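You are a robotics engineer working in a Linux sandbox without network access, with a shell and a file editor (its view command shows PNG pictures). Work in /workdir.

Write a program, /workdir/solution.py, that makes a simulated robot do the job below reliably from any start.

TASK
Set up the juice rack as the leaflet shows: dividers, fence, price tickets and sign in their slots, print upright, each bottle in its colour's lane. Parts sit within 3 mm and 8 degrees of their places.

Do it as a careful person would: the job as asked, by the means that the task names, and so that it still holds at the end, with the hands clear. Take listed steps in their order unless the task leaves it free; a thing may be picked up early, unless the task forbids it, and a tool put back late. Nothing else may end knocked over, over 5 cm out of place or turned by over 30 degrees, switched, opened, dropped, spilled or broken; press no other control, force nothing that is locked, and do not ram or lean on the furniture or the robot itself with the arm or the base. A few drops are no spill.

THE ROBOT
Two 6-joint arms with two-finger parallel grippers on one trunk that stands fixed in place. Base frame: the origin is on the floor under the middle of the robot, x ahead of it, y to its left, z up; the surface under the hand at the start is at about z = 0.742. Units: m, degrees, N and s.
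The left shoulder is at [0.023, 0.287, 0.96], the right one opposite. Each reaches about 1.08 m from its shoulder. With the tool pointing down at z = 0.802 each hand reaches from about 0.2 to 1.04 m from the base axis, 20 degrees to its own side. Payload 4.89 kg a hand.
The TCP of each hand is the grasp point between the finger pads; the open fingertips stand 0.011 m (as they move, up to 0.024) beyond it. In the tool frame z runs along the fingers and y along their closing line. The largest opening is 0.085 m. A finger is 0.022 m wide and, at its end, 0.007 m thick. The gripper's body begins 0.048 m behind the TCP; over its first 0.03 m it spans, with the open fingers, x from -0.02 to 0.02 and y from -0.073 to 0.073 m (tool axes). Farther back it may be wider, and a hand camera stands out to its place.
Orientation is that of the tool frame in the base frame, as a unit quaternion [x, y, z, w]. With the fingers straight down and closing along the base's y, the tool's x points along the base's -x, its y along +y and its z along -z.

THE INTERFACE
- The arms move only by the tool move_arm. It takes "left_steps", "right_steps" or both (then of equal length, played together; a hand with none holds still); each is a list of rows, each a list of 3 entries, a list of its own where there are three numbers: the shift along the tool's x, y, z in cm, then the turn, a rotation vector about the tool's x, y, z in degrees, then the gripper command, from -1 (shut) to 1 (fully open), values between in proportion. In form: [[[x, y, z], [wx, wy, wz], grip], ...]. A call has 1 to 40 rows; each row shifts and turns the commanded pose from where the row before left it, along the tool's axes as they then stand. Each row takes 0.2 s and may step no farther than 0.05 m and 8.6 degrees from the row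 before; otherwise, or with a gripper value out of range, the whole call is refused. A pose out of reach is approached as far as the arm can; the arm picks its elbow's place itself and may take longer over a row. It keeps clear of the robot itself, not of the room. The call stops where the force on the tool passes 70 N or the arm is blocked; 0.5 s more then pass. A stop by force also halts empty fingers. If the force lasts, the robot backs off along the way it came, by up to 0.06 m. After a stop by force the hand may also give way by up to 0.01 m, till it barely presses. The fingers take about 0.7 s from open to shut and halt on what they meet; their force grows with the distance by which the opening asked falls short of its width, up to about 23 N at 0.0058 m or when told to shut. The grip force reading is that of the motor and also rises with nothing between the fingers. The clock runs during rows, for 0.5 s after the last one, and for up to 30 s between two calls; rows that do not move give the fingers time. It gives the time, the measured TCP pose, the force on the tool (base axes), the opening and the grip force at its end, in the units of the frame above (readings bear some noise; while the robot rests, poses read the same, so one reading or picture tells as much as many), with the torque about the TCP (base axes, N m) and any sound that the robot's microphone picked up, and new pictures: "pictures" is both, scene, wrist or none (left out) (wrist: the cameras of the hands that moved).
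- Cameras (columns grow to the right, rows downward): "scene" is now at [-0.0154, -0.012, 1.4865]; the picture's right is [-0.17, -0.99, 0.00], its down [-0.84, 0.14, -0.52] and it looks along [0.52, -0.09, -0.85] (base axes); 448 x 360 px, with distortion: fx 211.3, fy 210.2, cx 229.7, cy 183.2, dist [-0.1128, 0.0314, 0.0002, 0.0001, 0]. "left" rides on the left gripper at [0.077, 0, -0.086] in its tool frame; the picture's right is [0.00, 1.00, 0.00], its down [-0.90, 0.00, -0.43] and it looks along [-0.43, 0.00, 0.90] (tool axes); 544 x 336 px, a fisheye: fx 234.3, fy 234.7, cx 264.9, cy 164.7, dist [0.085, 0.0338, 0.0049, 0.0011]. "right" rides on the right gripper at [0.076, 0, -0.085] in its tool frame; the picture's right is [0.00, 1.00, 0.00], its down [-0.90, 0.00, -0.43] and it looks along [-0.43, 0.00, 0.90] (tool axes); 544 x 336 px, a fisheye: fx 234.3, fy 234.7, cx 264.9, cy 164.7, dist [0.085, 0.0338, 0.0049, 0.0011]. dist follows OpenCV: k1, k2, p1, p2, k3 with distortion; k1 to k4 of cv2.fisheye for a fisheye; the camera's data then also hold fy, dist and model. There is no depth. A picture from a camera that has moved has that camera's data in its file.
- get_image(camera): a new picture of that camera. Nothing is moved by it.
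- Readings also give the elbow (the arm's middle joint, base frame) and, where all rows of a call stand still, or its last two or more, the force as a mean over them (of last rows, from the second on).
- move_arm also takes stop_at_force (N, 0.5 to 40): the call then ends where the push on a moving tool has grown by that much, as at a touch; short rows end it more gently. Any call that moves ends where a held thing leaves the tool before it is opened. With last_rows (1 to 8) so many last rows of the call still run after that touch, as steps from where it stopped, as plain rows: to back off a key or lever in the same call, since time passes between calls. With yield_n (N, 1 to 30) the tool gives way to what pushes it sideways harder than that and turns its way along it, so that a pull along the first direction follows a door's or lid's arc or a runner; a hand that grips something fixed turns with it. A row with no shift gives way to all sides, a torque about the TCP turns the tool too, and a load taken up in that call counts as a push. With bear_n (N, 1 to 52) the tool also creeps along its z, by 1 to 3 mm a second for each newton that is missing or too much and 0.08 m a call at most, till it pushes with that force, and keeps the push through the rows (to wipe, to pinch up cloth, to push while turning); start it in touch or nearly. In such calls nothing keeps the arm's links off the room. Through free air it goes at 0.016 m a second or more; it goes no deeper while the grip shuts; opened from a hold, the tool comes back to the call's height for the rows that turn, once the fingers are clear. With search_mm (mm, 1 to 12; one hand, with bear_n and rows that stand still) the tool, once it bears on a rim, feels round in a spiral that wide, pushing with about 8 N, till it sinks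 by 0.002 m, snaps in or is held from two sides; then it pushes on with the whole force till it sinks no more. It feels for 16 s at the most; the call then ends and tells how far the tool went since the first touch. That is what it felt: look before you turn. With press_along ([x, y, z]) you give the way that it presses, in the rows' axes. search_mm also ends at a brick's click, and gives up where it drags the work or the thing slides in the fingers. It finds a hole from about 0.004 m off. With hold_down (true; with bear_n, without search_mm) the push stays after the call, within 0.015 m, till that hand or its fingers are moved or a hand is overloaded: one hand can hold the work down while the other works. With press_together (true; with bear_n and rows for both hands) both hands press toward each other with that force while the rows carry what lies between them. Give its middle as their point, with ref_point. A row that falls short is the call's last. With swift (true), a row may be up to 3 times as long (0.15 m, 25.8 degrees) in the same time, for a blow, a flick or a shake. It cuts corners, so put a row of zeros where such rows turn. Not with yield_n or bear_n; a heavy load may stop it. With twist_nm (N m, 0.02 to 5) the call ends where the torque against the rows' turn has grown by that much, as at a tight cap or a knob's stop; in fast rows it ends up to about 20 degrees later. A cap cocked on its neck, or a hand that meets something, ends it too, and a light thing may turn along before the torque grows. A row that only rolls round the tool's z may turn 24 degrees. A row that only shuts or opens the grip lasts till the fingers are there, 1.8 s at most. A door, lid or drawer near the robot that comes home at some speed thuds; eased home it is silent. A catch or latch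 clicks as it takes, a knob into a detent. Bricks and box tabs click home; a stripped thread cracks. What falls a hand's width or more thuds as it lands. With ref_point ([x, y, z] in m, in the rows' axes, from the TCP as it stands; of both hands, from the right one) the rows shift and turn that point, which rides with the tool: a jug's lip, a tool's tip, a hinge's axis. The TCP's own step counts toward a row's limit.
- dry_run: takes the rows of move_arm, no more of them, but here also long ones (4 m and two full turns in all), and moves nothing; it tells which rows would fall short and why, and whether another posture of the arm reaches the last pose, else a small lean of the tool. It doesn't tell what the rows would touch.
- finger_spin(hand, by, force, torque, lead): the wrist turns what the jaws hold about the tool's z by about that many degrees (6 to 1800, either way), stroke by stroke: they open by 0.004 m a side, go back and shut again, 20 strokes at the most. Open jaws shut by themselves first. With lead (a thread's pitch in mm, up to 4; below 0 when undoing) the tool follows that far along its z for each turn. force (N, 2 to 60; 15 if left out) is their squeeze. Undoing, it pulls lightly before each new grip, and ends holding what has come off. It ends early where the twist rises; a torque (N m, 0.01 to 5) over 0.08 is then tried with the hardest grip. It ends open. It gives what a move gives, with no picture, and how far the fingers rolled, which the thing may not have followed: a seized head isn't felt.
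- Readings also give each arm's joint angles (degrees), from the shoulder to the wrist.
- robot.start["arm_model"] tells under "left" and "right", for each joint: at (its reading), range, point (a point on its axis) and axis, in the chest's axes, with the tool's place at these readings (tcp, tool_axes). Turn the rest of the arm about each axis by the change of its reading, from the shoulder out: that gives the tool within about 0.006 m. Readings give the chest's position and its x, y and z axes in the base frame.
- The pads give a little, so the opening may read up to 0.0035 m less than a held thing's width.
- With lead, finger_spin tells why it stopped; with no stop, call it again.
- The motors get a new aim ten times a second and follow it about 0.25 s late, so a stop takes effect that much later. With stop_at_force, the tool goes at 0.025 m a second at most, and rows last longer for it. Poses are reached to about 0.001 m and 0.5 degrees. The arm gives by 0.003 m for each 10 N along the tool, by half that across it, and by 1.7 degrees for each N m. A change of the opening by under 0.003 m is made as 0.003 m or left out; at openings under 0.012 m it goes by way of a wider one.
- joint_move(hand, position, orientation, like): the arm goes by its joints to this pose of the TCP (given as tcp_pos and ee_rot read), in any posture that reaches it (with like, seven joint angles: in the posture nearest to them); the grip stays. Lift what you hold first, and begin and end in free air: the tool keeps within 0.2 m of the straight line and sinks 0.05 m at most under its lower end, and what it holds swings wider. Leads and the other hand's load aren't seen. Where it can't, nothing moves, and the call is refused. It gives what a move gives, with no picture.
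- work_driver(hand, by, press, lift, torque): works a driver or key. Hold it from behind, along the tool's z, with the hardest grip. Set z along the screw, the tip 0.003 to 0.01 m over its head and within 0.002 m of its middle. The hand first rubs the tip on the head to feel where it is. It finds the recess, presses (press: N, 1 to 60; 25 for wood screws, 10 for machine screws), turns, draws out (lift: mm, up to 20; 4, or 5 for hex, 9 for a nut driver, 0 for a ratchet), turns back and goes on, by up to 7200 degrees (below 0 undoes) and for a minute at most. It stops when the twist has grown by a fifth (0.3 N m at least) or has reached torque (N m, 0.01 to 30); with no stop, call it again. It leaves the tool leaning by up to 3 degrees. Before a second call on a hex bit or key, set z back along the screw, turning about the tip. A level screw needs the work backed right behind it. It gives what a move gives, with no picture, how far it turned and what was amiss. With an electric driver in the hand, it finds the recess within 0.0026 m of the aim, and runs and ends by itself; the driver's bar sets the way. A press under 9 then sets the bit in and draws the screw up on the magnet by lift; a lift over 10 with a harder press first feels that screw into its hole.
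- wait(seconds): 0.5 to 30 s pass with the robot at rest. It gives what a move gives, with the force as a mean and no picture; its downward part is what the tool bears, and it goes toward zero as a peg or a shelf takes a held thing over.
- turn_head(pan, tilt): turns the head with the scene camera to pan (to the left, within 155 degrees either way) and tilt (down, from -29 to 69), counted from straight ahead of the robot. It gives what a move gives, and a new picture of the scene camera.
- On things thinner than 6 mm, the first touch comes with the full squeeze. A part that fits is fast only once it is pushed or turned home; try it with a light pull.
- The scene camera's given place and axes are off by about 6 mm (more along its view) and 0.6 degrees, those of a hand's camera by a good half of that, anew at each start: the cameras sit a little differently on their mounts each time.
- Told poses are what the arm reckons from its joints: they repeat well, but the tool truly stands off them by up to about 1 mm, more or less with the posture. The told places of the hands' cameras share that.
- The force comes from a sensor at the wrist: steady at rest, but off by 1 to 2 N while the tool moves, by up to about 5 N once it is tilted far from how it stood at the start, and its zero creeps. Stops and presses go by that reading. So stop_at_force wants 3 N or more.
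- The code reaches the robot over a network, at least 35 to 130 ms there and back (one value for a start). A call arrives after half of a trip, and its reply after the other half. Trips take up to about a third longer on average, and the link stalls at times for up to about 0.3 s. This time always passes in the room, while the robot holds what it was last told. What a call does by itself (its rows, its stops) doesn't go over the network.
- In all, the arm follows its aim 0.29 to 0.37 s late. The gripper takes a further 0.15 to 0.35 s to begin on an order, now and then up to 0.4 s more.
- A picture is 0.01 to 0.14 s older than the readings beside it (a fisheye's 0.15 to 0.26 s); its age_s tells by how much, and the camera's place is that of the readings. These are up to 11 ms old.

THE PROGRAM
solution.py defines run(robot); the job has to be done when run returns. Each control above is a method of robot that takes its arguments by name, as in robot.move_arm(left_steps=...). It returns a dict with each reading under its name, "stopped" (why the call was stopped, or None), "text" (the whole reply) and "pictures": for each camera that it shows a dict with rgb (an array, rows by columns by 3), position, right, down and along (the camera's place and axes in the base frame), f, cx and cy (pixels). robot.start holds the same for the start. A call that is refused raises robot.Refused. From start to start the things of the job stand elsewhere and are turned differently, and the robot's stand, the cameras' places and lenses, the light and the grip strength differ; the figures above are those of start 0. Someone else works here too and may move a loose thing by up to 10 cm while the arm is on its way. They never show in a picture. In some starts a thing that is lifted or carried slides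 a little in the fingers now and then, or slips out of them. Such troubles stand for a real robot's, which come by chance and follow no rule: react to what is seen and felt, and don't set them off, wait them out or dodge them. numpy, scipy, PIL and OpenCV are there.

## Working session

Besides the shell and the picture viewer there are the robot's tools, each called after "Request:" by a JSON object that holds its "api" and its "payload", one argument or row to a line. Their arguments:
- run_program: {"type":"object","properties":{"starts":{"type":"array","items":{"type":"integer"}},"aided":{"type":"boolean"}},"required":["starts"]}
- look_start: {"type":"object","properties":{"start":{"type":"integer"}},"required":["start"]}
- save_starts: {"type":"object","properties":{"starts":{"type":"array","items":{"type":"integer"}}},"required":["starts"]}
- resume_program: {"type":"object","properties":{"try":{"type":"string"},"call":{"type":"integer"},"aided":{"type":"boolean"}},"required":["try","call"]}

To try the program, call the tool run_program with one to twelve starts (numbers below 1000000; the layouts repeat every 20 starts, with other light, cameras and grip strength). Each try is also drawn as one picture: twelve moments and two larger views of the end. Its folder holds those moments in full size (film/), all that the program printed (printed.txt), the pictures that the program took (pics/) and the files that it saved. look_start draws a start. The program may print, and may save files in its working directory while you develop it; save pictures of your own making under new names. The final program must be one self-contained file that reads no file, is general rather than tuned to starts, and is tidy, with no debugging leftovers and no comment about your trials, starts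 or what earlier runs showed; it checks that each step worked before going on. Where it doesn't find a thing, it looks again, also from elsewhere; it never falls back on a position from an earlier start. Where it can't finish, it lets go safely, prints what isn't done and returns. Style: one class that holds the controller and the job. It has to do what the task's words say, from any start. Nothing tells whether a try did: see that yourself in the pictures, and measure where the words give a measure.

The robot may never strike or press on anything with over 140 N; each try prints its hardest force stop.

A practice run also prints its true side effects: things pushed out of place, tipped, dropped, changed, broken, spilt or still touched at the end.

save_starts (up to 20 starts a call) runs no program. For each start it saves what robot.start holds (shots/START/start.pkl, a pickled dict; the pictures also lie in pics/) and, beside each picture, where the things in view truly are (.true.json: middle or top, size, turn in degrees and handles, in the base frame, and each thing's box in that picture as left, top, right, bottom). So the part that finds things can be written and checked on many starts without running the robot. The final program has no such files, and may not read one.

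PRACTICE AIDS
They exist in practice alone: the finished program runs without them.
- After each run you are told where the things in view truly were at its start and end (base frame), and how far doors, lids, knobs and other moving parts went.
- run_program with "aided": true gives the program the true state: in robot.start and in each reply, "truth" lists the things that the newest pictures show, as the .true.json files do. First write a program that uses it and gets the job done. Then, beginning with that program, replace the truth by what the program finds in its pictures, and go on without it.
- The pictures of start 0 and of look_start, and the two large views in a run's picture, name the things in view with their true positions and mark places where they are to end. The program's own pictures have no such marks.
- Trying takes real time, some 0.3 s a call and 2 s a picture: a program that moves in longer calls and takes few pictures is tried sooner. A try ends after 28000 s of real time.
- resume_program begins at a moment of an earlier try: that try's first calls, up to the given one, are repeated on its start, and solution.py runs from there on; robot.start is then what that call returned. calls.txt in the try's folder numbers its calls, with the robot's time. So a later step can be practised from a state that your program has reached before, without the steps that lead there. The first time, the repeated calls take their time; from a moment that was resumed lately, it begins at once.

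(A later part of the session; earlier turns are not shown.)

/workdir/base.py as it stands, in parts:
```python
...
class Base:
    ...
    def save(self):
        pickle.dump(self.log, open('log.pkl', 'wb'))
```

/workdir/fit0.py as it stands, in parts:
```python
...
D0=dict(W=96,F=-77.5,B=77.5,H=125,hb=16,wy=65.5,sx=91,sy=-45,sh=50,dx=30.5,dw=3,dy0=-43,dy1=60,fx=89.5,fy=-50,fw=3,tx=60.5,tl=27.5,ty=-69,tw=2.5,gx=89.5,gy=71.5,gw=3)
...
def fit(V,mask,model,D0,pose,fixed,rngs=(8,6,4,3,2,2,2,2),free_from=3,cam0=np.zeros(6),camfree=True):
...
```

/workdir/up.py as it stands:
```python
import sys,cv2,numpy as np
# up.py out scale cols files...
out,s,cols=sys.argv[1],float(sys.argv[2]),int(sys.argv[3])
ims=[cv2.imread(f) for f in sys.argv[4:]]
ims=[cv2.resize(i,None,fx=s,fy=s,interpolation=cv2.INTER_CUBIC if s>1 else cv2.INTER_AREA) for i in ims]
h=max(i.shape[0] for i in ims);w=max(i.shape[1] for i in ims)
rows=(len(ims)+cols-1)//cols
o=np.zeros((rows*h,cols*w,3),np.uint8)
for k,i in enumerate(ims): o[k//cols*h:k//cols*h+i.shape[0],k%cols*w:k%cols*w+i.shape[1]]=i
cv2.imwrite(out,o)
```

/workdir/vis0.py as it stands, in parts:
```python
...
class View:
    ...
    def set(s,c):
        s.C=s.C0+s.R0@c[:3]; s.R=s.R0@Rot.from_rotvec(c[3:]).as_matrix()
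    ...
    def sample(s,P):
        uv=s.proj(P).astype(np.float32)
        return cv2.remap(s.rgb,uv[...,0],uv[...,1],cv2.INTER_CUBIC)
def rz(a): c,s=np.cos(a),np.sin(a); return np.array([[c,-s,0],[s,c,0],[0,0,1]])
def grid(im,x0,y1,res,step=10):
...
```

Request:
{"api": "run_program", "payload": {
  "starts": [0],
  "aided": true
}}

```text
start 0: the program ran to its end; ended at 88 s after 53 calls; force stops 0; side effects: none; picture: runs/004_start0/film.png
truly, at the start (base frame, m): grey juice rack middle [0.497, -0.022, 0.804], turned -6.0 degrees; red sign middle [0.469, 0.215, 0.781], turned 0.0 degrees; clear fence middle [0.469, 0.17, 0.779], turned 0.0 degrees; white divider middle [0.507, 0.125, 0.775], turned 0.0 degrees; white divider middle [0.394, 0.125, 0.775], turned 0.0 degrees; pink price ticket middle [0.304, 0.125, 0.767], turned 0.0 degrees; yellow price ticket middle [0.324, 0.215, 0.767], turned 0.0 degrees; green price ticket middle [0.324, 0.17, 0.767], turned 0.0 degrees; pink juice bottle middle [0.458, -0.16, 0.803], turned -105.0 degrees; pink juice bottle middle [0.335, -0.23, 0.803], turned -96.0 degrees; yellow juice bottle middle [0.398, -0.228, 0.803], turned -88.0 degrees; yellow juice bottle middle [0.332, -0.164, 0.803], turned -62.0 degrees; green juice bottle middle [0.461, -0.225, 0.803], turned -71.0 degrees; green juice bottle middle [0.395, -0.162, 0.803], turned -79.0 degrees; grey parts holder middle [0.419, 0.17, 0.75], turned -90.0 degrees; silver foot middle [0.514, 0.295, 0.761], turned 90.0 degrees
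truly, at the end (base frame, m): grey juice rack middle [0.497, -0.022, 0.804], turned -6.0 degrees; red sign middle [0.469, 0.215, 0.781], turned 0.0 degrees; clear fence middle [0.469, 0.17, 0.779], turned 0.0 degrees; white divider middle [0.507, 0.125, 0.775], turned 0.0 degrees; white divider middle [0.394, 0.125, 0.775], turned 0.0 degrees; pink price ticket middle [0.304, 0.125, 0.767], turned 0.0 degrees; yellow price ticket middle [0.324, 0.215, 0.767], turned 0.0 degrees; green price ticket middle [0.324, 0.17, 0.767], turned 0.0 degrees; pink juice bottle middle [0.458, -0.16, 0.803], turned -105.0 degrees; pink juice bottle middle [0.335, -0.23, 0.803], turned -96.0 degrees; yellow juice bottle middle [0.398, -0.228, 0.803], turned -88.0 degrees; yellow juice bottle middle [0.332, -0.164, 0.803], turned -62.0 degrees; green juice bottle middle [0.461, -0.225, 0.803], turned -71.0 degrees; green juice bottle middle [0.395, -0.162, 0.803], turned -79.0 degrees; rack leaflet middle [0.779, -0.026, 0.873], turned -91.0 degrees; bottle tray middle [0.396, -0.195, 0.756], turned -88.0 degrees
1  0.4] [0.14 0.01 0.1 ] None F [0.1, -0.8, 0.1] w 0.0852 [7.8, 12.9, 0.0, 119.7, 133.5, 65.1, 92.1]
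left t 33.4 n 15 err [-0.1 -0.1 -0.5] [-0.31  0.2   0.23] None F [-0.2, 0.4, 0.2] w 0.0849 [23.4, 29.0, 0.0, 87.9, 97.6, 83.8, 16.5]
left t 36.0 n 9 err [-0.6 -0.4 -0.1] [ 0.35 -0.    0.2 ] None F [0.9, 0.3, -0.5] w 0.0849 [37.8, 20.6, 0.0, 112.0, 154.1, 103.2, 29.3]
left t 39.8 n 15 err [ 0.3  0.4 -0.1] [-0.41 -0.06 -0.16] None F [-0.3, 0.0, 0.1] w 0.0849 [34.7, 26.6, 0.0, 93.8, 120.7, 89.7, -61.4]
left t 42.0 n 7 err [-0.3 -0.3 -0.2] [ 0.19 -0.17 -0.02] None F [0.4, 0.9, -0.3] w 0.0852 [44.7, 39.0, 0.0, 69.4, 92.1, 109.5, -48.5]
left t 45.6 n 14 err [ 0.8 -0.1  0.3] [ 0.11  0.11 -0.11] None F [-0.1, -0.6, 0.1] w 0.0849 [34.4, 23.5, 0.0, 98.5, 121.8, 90.0, -145.7]
left t 48.2 n 9 err [-0.5  0.3 -0.5] [-0.23 -0.   -0.11] None F [0.3, -0.1, 0.0] w 0.0849 [16.9, 1.2, 0.0, 127.2, 128.5, 89.8, -163.2]
left t 52.0 n 15 err [-0.5  0.3 -0.4] [ 0.16 -0.32 -0.08] None F [0.0, 0.0, 0.1] w 0.0852 [17.1, 1.2, 0.0, 127.2, 128.7, 90.1, -73.0]
left t 55.8 n 15 err [-0.1 -0.1 -0.9] [0.   0.46 0.11] None F [-0.3, 0.6, 0.3] w 0.0849 [14.2, 10.4, 0.0, 116.6, 126.6, 89.9, 14.3]
left t 58.2 n 7 err [ 0.3 -0.3 -0.5] [-0.11 -0.23  0.23] None F [0.3, 0.0, 0.0] w 0.0207 [19.7, -0.6, 0.0, 136.9, 136.6, 89.9, 19.9]
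left t 62.0 n 15 err [ 0.2 -0.2  0.1] [-0.08 -0.08 -0.32] None F [0.2, 0.1, 0.3] w 0.0852 [12.9, -1.1, 0.0, 129.4, 128.4, 89.9, 102.5]
left t 65.2 n 12 err [ 0.8 -0.3 -0.7] [0.2  0.3  0.26] None F [0.3, 0.1, 0.2] w 0.0852 [43.4, 36.5, 0.0, 73.9, 121.0, 100.2, 42.7]
left t 67.4 n 7 err [ 0.7  0.1 -0.2] [-0.02 -0.15  0.11] None F [0.7, -0.1, -0.1] w 0.0852 [39.9, 48.9, 0.0, 69.9, 134.6, 102.7, 38.1]
left t 69.0 n 4 err [-0.3  0.4 -0.4] [ 0.01 -0.17 -0.11] None F [0.7, -0.2, -0.2] w 0.0852 [43.5, 36.1, 0.0, 74.7, 122.0, 100.4, 42.4]
left t 71.1 n 7 err [0.3 0.6 1.5] [ 0.11  0.34 -0.11] None F [0.5, 0.1, 0.2] w 0.0852 [50.0, 32.7, 0.0, 80.3, 112.7, 89.8, 49.9]
left t 74.9 n 15 err [ 0.  -0.4  0. ] [0.08 0.08 0.16] None F [0.3, -0.1, 0.4] w 0.0852 [50.1, 32.8, 0.0, 80.5, 113.2, 90.0, -39.7]
left t 80.3 n 23 err [-0.5  0.3  0.7] [-0.32 -0.16 -0.16] None F [-0.2, 0.1, 0.0] w 0.0 [29.4, 31.9, 0.0, 57.9, 90.2, 89.8, 119.3]
right t 84.2 n 16 err [0.1 0.  0.1] [ 0.16 -0.07 -0.04] None F [0.0, -3.1, 1.9] w 0.0852 [-16.8, 8.1, 0.0, 85.4, 71.3, 38.2, -117.6]
left t 87.4 n 12 err [ 0.3 -0.2 -0.3] [-0.23  0.11  0.11] None F [-0.3, 0.6, 0.3] w 0.0 [29.4, 32.2, 0.0, 57.4, 89.7, 89.7, 29.5]
```

```bash
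cd /workdir; head -12 runs/004_start0/printed.txt | cut -c1-170; python3 -c "
import pickle,cv2,numpy as np
L=pickle.load(open('runs/004_start0/log.pkl','rb'))
for i,(t,h,s) in enumerate(L):
    im=s['pictures'][h]['rgb'][:,:,::-1]
    cv2.imwrite(f'tmp/e{i:02d}.png',np.clip((im[::-1,::-1]/255.)**.7*255,0,255).astype(np.uint8))
    print(i,t,end='; ')
"; python3 up.py tmp/b.png 1.7 2 tmp/e02.png tmp/e03.png tmp/e04.png tmp/e14.png tmp/e17.png tmp/e18.png
```

```text
right t 1.7 n 5 err [-0.4  0.5  0.2] [ 0.23 -0.11  0.  ] None F [0.9, 0.2, -0.7] w 0.0852 [-24.5, -16.1, 0.0, 117.3, 101.2, 89.8, -24.5]
left t 3.4 n 5 err [ 0.2 -0.3 -0.6] [0.23 0.11 0.  ] None F [-0.1, 0.2, 0.3] w 0.0852 [32.6, 21.1, 0.0, 93.8, 114.7, 90.1, 32.6]
raw [[0, 0, 0], [0, 0, 0], 1] 1 4.3 [0.5003, -0.02, 0.9496] [0.0, 1.0, 0.0, 0.0] 0.0852 0.1 [0.1, 0.2, 0.3] None
raw [[0, 0, 0], [0, 0, 0], 1] 1 5.3 [0.5003, -0.02, 0.9495] [0.0, 1.0, 0.0, -0.001] 0.0852 0.0 [0.3, -0.2, 0.5] None
raw [[0.03, 0, 0], [0, 0, 0], 0.5] 4 7.2 [0.5003, -0.02, 0.9495] [0.0, 1.0, 0.0, -0.001] 0.0645 0.2 [0.1, 0.1, 0.6] None
raw [[0.03, 0, 0], [0, 0, 0], 0] 4 9.1 [0.4992, -0.02, 0.9497] [0.0, 1.0, 0.0, -0.001] 0.0423 0.1 [0.3, -0.1, 0.5] None
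raw [[0.03, 0, 0], [0, 0, 0], -0.5] 4 11.0 [0.4992, -0.02, 0.9497] [0.0, 1.0, 0.0, 0.0] 0.0213 0.0 [0.4, -0.1, 0.4] None
raw [[0.03, 0, 0], [0, 0, 0], -0.8] 4 12.9 [0.4992, -0.02, 0.9497] [0.0, 1.0, 0.0, 0.0] 0.0084 0.1 [0.5, 0.2, 0.0] None
raw [[0.03, 0, 0], [0, 0, 0], -0.9] 4 15.0 [0.4981, -0.0196, 0.9496] [0.0, 1.0, 0.0, 0.0] 0.0045 0.0 [0.2, 0.0, 0.4] None
raw [[0.03, 0, 0], [0, 0, 0], -1] 4 16.7 [0.4981, -0.0196, 0.9496] [0.0, 1.0, 0.0, 0.0] 0.0 18.3 [0.4, -0.1, 0.7] None
raw [[0, 0, 0], [0, 0, 0], 1] 1 18.7 [0.4981, -0.0196, 0.9496] [0.0, 1.0, 0.0, 0.0] 0.0852 0.0 [0.5, -0.2, 0.4] None
left t 20.4 n 5 err [ 0.  -0.2  0.3] [0.13 0.22 0.04] None F [0.5, -0.1, 0.2] w 0.0849 [32.6, 24.2, 0.0, 97.3, 121.4, 90.0, 26.6]
0 rack; 1 rack; 2 rack; 3 rack; 4 rack; 5 rack; 6 rack; 7 rack; 8 rack; 9 hold; 10 hold; 11 hold; 12 hold; 13 hold; 14 leaf; 15 bot; 16 bot; 17 grip; 18 grip; 
```

View /workdir/tmp/b.png

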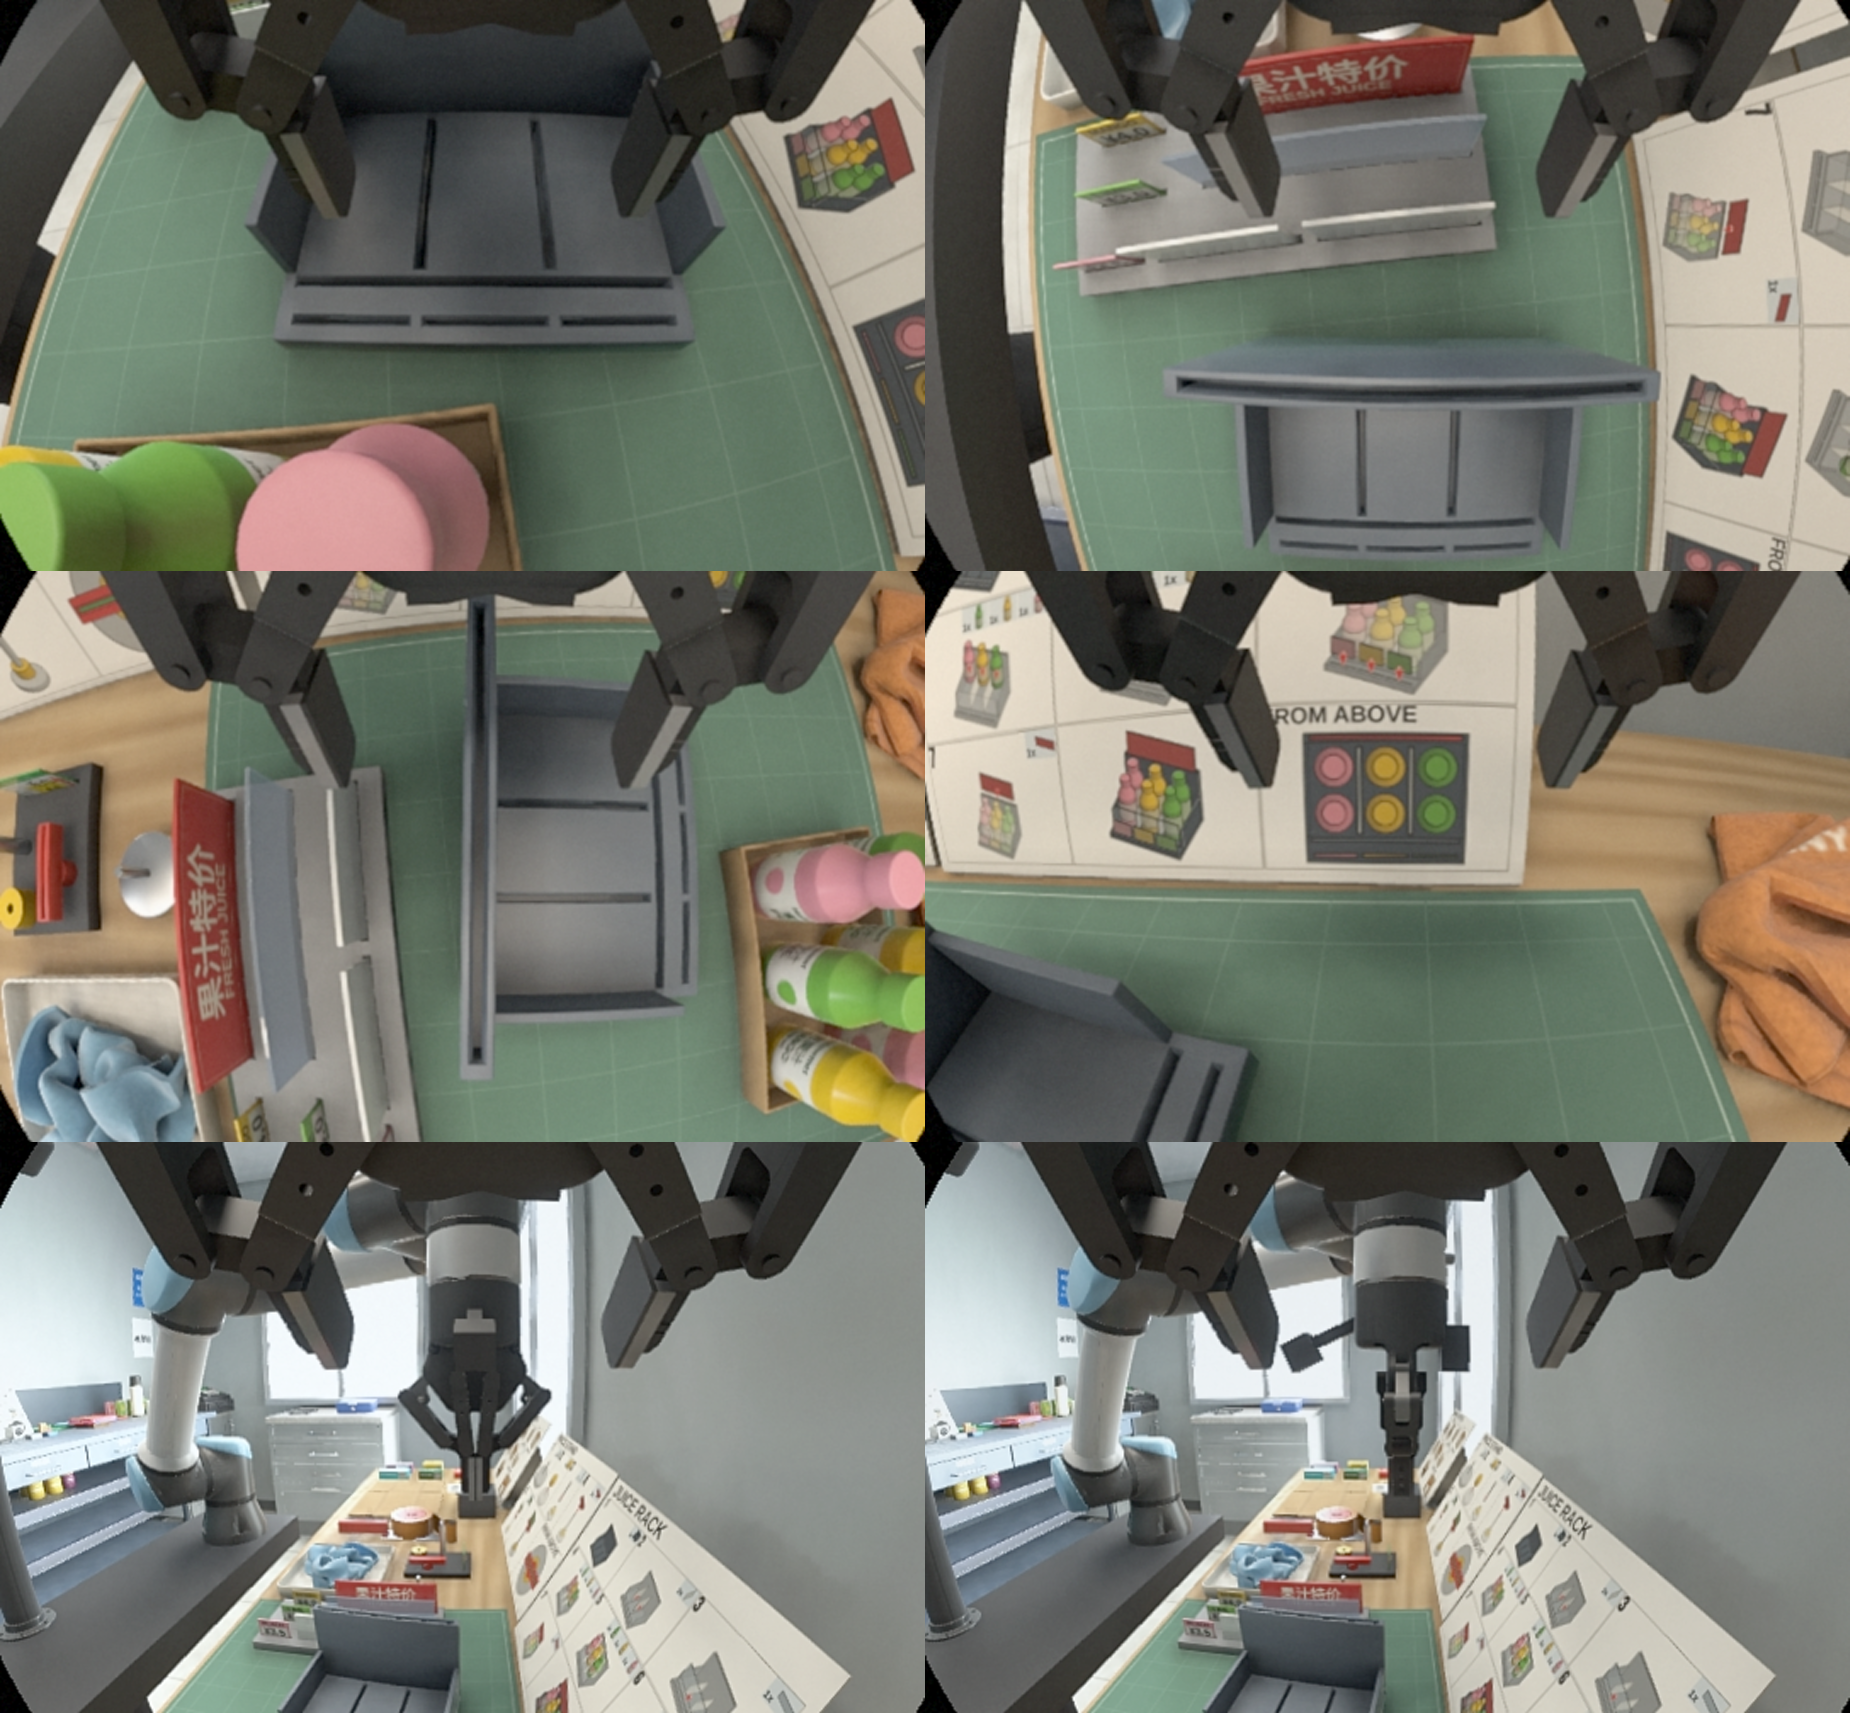

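```bash
cd /workdir; cat > m2.py <<'E'
from fit0 import *
L=pickle.load(open('runs/004_start0/log.pkl','rb'))
V=[View(s['pictures'][h]) for t,h,s in L]
c=np.r_[np.array([1.78,-1.4,-8.77])/1000,np.radians([-.08,.05,.07])]
ims=[];res=.25
for v in V[17:]:
    v.set(c);x,y=np.meshgrid(np.arange(-110,80,res),np.arange(170,-40,-res))
    im=v.sample(np.array([.62,-.05,1.08])+np.stack([x,0*x,y],-1)/1000)
    ims.append(grid((255*(im/255.)**.6).astype(np.uint8),-110,170,res))
top=np.hstack(ims)
mask=cv2.dilate((np.median([v.rgb.max(2) for v in V[:17]],0)<50).astype(np.uint8),np.ones((15,15)))>0
D=dict(D0);D.update({'W': 95.8, 'B': 77.5, 'H': 125, 'hb': 15.6, 'wy': 65.09, 'sx': 90.34, 'sy': -44.2, 'sh': 57.0, 'dx': 30.03, 'dw': 3.22, 'dy0': -42.47, 'dy1': 59.08, 'fx': 89.69, 'fy': -48.88, 'fw': 3.23, 'tx': 60.04, 'tl': 27.65, 'ty': -67.9, 'tw': 2.6, 'gx': 89.81, 'gy': 71.16, 'gw': 3.21})
x,ims=fit(V[:9],mask,model,D,[0.497,-0.0216,0.742,np.radians(-6.3)],['F','H'],rngs=(8,6,4,2,1.5,1.5,1.5),free_from=4)
np.save('tmp/camL.npy',x)
for v in V[:17]: v.set(x[4:10])
o=x[:3];R=rz(x[3]);res=.05
X,Y=np.meshgrid(np.arange(-100,-66,res),np.arange(90,52,-res))
a=grid(np.clip(V[4].sample(np.stack([X,Y,X*0+125],-1)/1000@R.T+o)*1.8,0,255).astype(np.uint8),-100,90,res,2)
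def ray(v,uv):
    p=v.p;K=np.array([[p['f'],0,p['cx']],[0,p['fy'],p['cy']],[0,0,1]])
    return cv2.fisheye.undistortPoints(np.array(uv,float)[None],K,p['dist'])[0]
v=V[14]
cs=np.array([[1303,733],[1469,734],[1464.5,863.5],[1305.5,862]],float)-[925,571];cs=(cs+.5)/1.7-.5;cs=np.array([543,335])-cs
src=np.float32([[-96,77.5],[96,77.5],[96,-77.5],[-96,-77.5]])
H=cv2.getPerspectiveTransform(src,ray(v,cs).astype(np.float32))
res=0.25;X,Y=np.meshgrid(np.arange(-105,105,res),np.arange(95,-95,-res))
for it in range(3):
    q=np.stack([X,Y,X*0+1],-1)@H.T;q/=q[...,2:];im=v.sample(q@v.R.T+v.C)
    g=cv2.GaussianBlur(im.mean(2),(0,0),1.5);gy,gx=np.gradient(g);ls=[]
    for ax,c0 in ((0,77.5),(1,96),(0,-77.5),(1,-96)):
        A,Bc,G=(Y,X,gy) if ax==0 else (X.T,Y.T,gx.T)
        w=np.abs(G)**4*(abs(A-c0)<3.5);pos=(w*A).sum(0)/w.sum(0);t=Bc[0];k=abs(t)<65;m,b=np.polyfit(t[k],pos[k],1)
        ls.append(np.array([m,-1,b]) if ax==0 else np.array([-1,m,b]))
    cn=np.array([np.cross(ls[i-1],ls[i]) for i in range(4)]);cn=cn[:,:2]/cn[:,2:]
    H=H@cv2.getPerspectiveTransform(src,np.float32(cn))
print(cn.round(2))
f=im.astype(float);ch=f.max(2)-f.min(2)
for bx in (-60,0,60):
    for by in (38,-16):
        k=(np.hypot(X-bx,Y-by)<26.5);w=k&(ch>np.percentile(ch[k],70)*.45);print(X[w].mean().round(2),Y[w].mean().round(2),np.sqrt(w.sum()/np.pi)*res)
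b=grid(im,-105,95,res);bot=np.hstack([a,b])
cv2.imwrite('tmp/a.png',np.vstack([top,bot[:,:top.shape[1]]]))
E
python3 m2.py
```

```text
0 4295 0.32 [ 0.4969 -0.0212  0.7427] -6.55 [ 2.16 -2.71 -2.93] [0.06 0.38 0.16]
1 4575 0.244 [ 0.4969 -0.0213  0.7425] -6.53 [ 2.59 -2.95 -2.99] [0.04 0.31 0.12]
2 4539 0.217 [ 0.4969 -0.0213  0.7425] -6.51 [ 2.65 -2.97 -3.05] [0.03 0.3  0.1 ]
3 4490 0.21 [ 0.4969 -0.0213  0.7426] -6.5 [ 2.66 -2.98 -3.19] [0.02 0.3  0.09]
4 4443 0.187 [ 0.497  -0.021   0.7423] -6.49 [ 2.57 -3.12 -2.66] [0.01 0.31 0.08]
5 4453 0.189 [ 0.497  -0.021   0.7423] -6.49 [ 2.56 -3.12 -2.65] [0.01 0.31 0.08]
6 4452 0.188 [ 0.497  -0.021   0.7423] -6.49 [ 2.56 -3.12 -2.65] [0.01 0.31 0.08]
{'W': 95.23, 'B': 73.72, 'hb': 16.01, 'wy': 64.63, 'sx': 90.1, 'sy': -44.88, 'sh': 57.28, 'dx': 29.95, 'dw': 3.15, 'dy0': -42.35, 'dy1': 58.44, 'fx': 89.24, 'fy': -49.07, 'fw': 2.96, 'tx': 59.9, 'tl': 27.4, 'ty': -68.0, 'tw': 2.44, 'gx': 89.32, 'gy': 70.65, 'gw': 3.07}
[[-96.   77.5]
 [ 96.   77.5]
 [ 96.  -77.5]
 [-96.  -77.5]]
-59.27 37.48 22.503138451839067
-59.34 -16.34 22.53052797853615
0.41 37.36 22.45490490033327
0.31 -16.5 22.455790852668358
60.3 37.17 22.529203445482505
60.19 -16.79 22.656883602451195
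```

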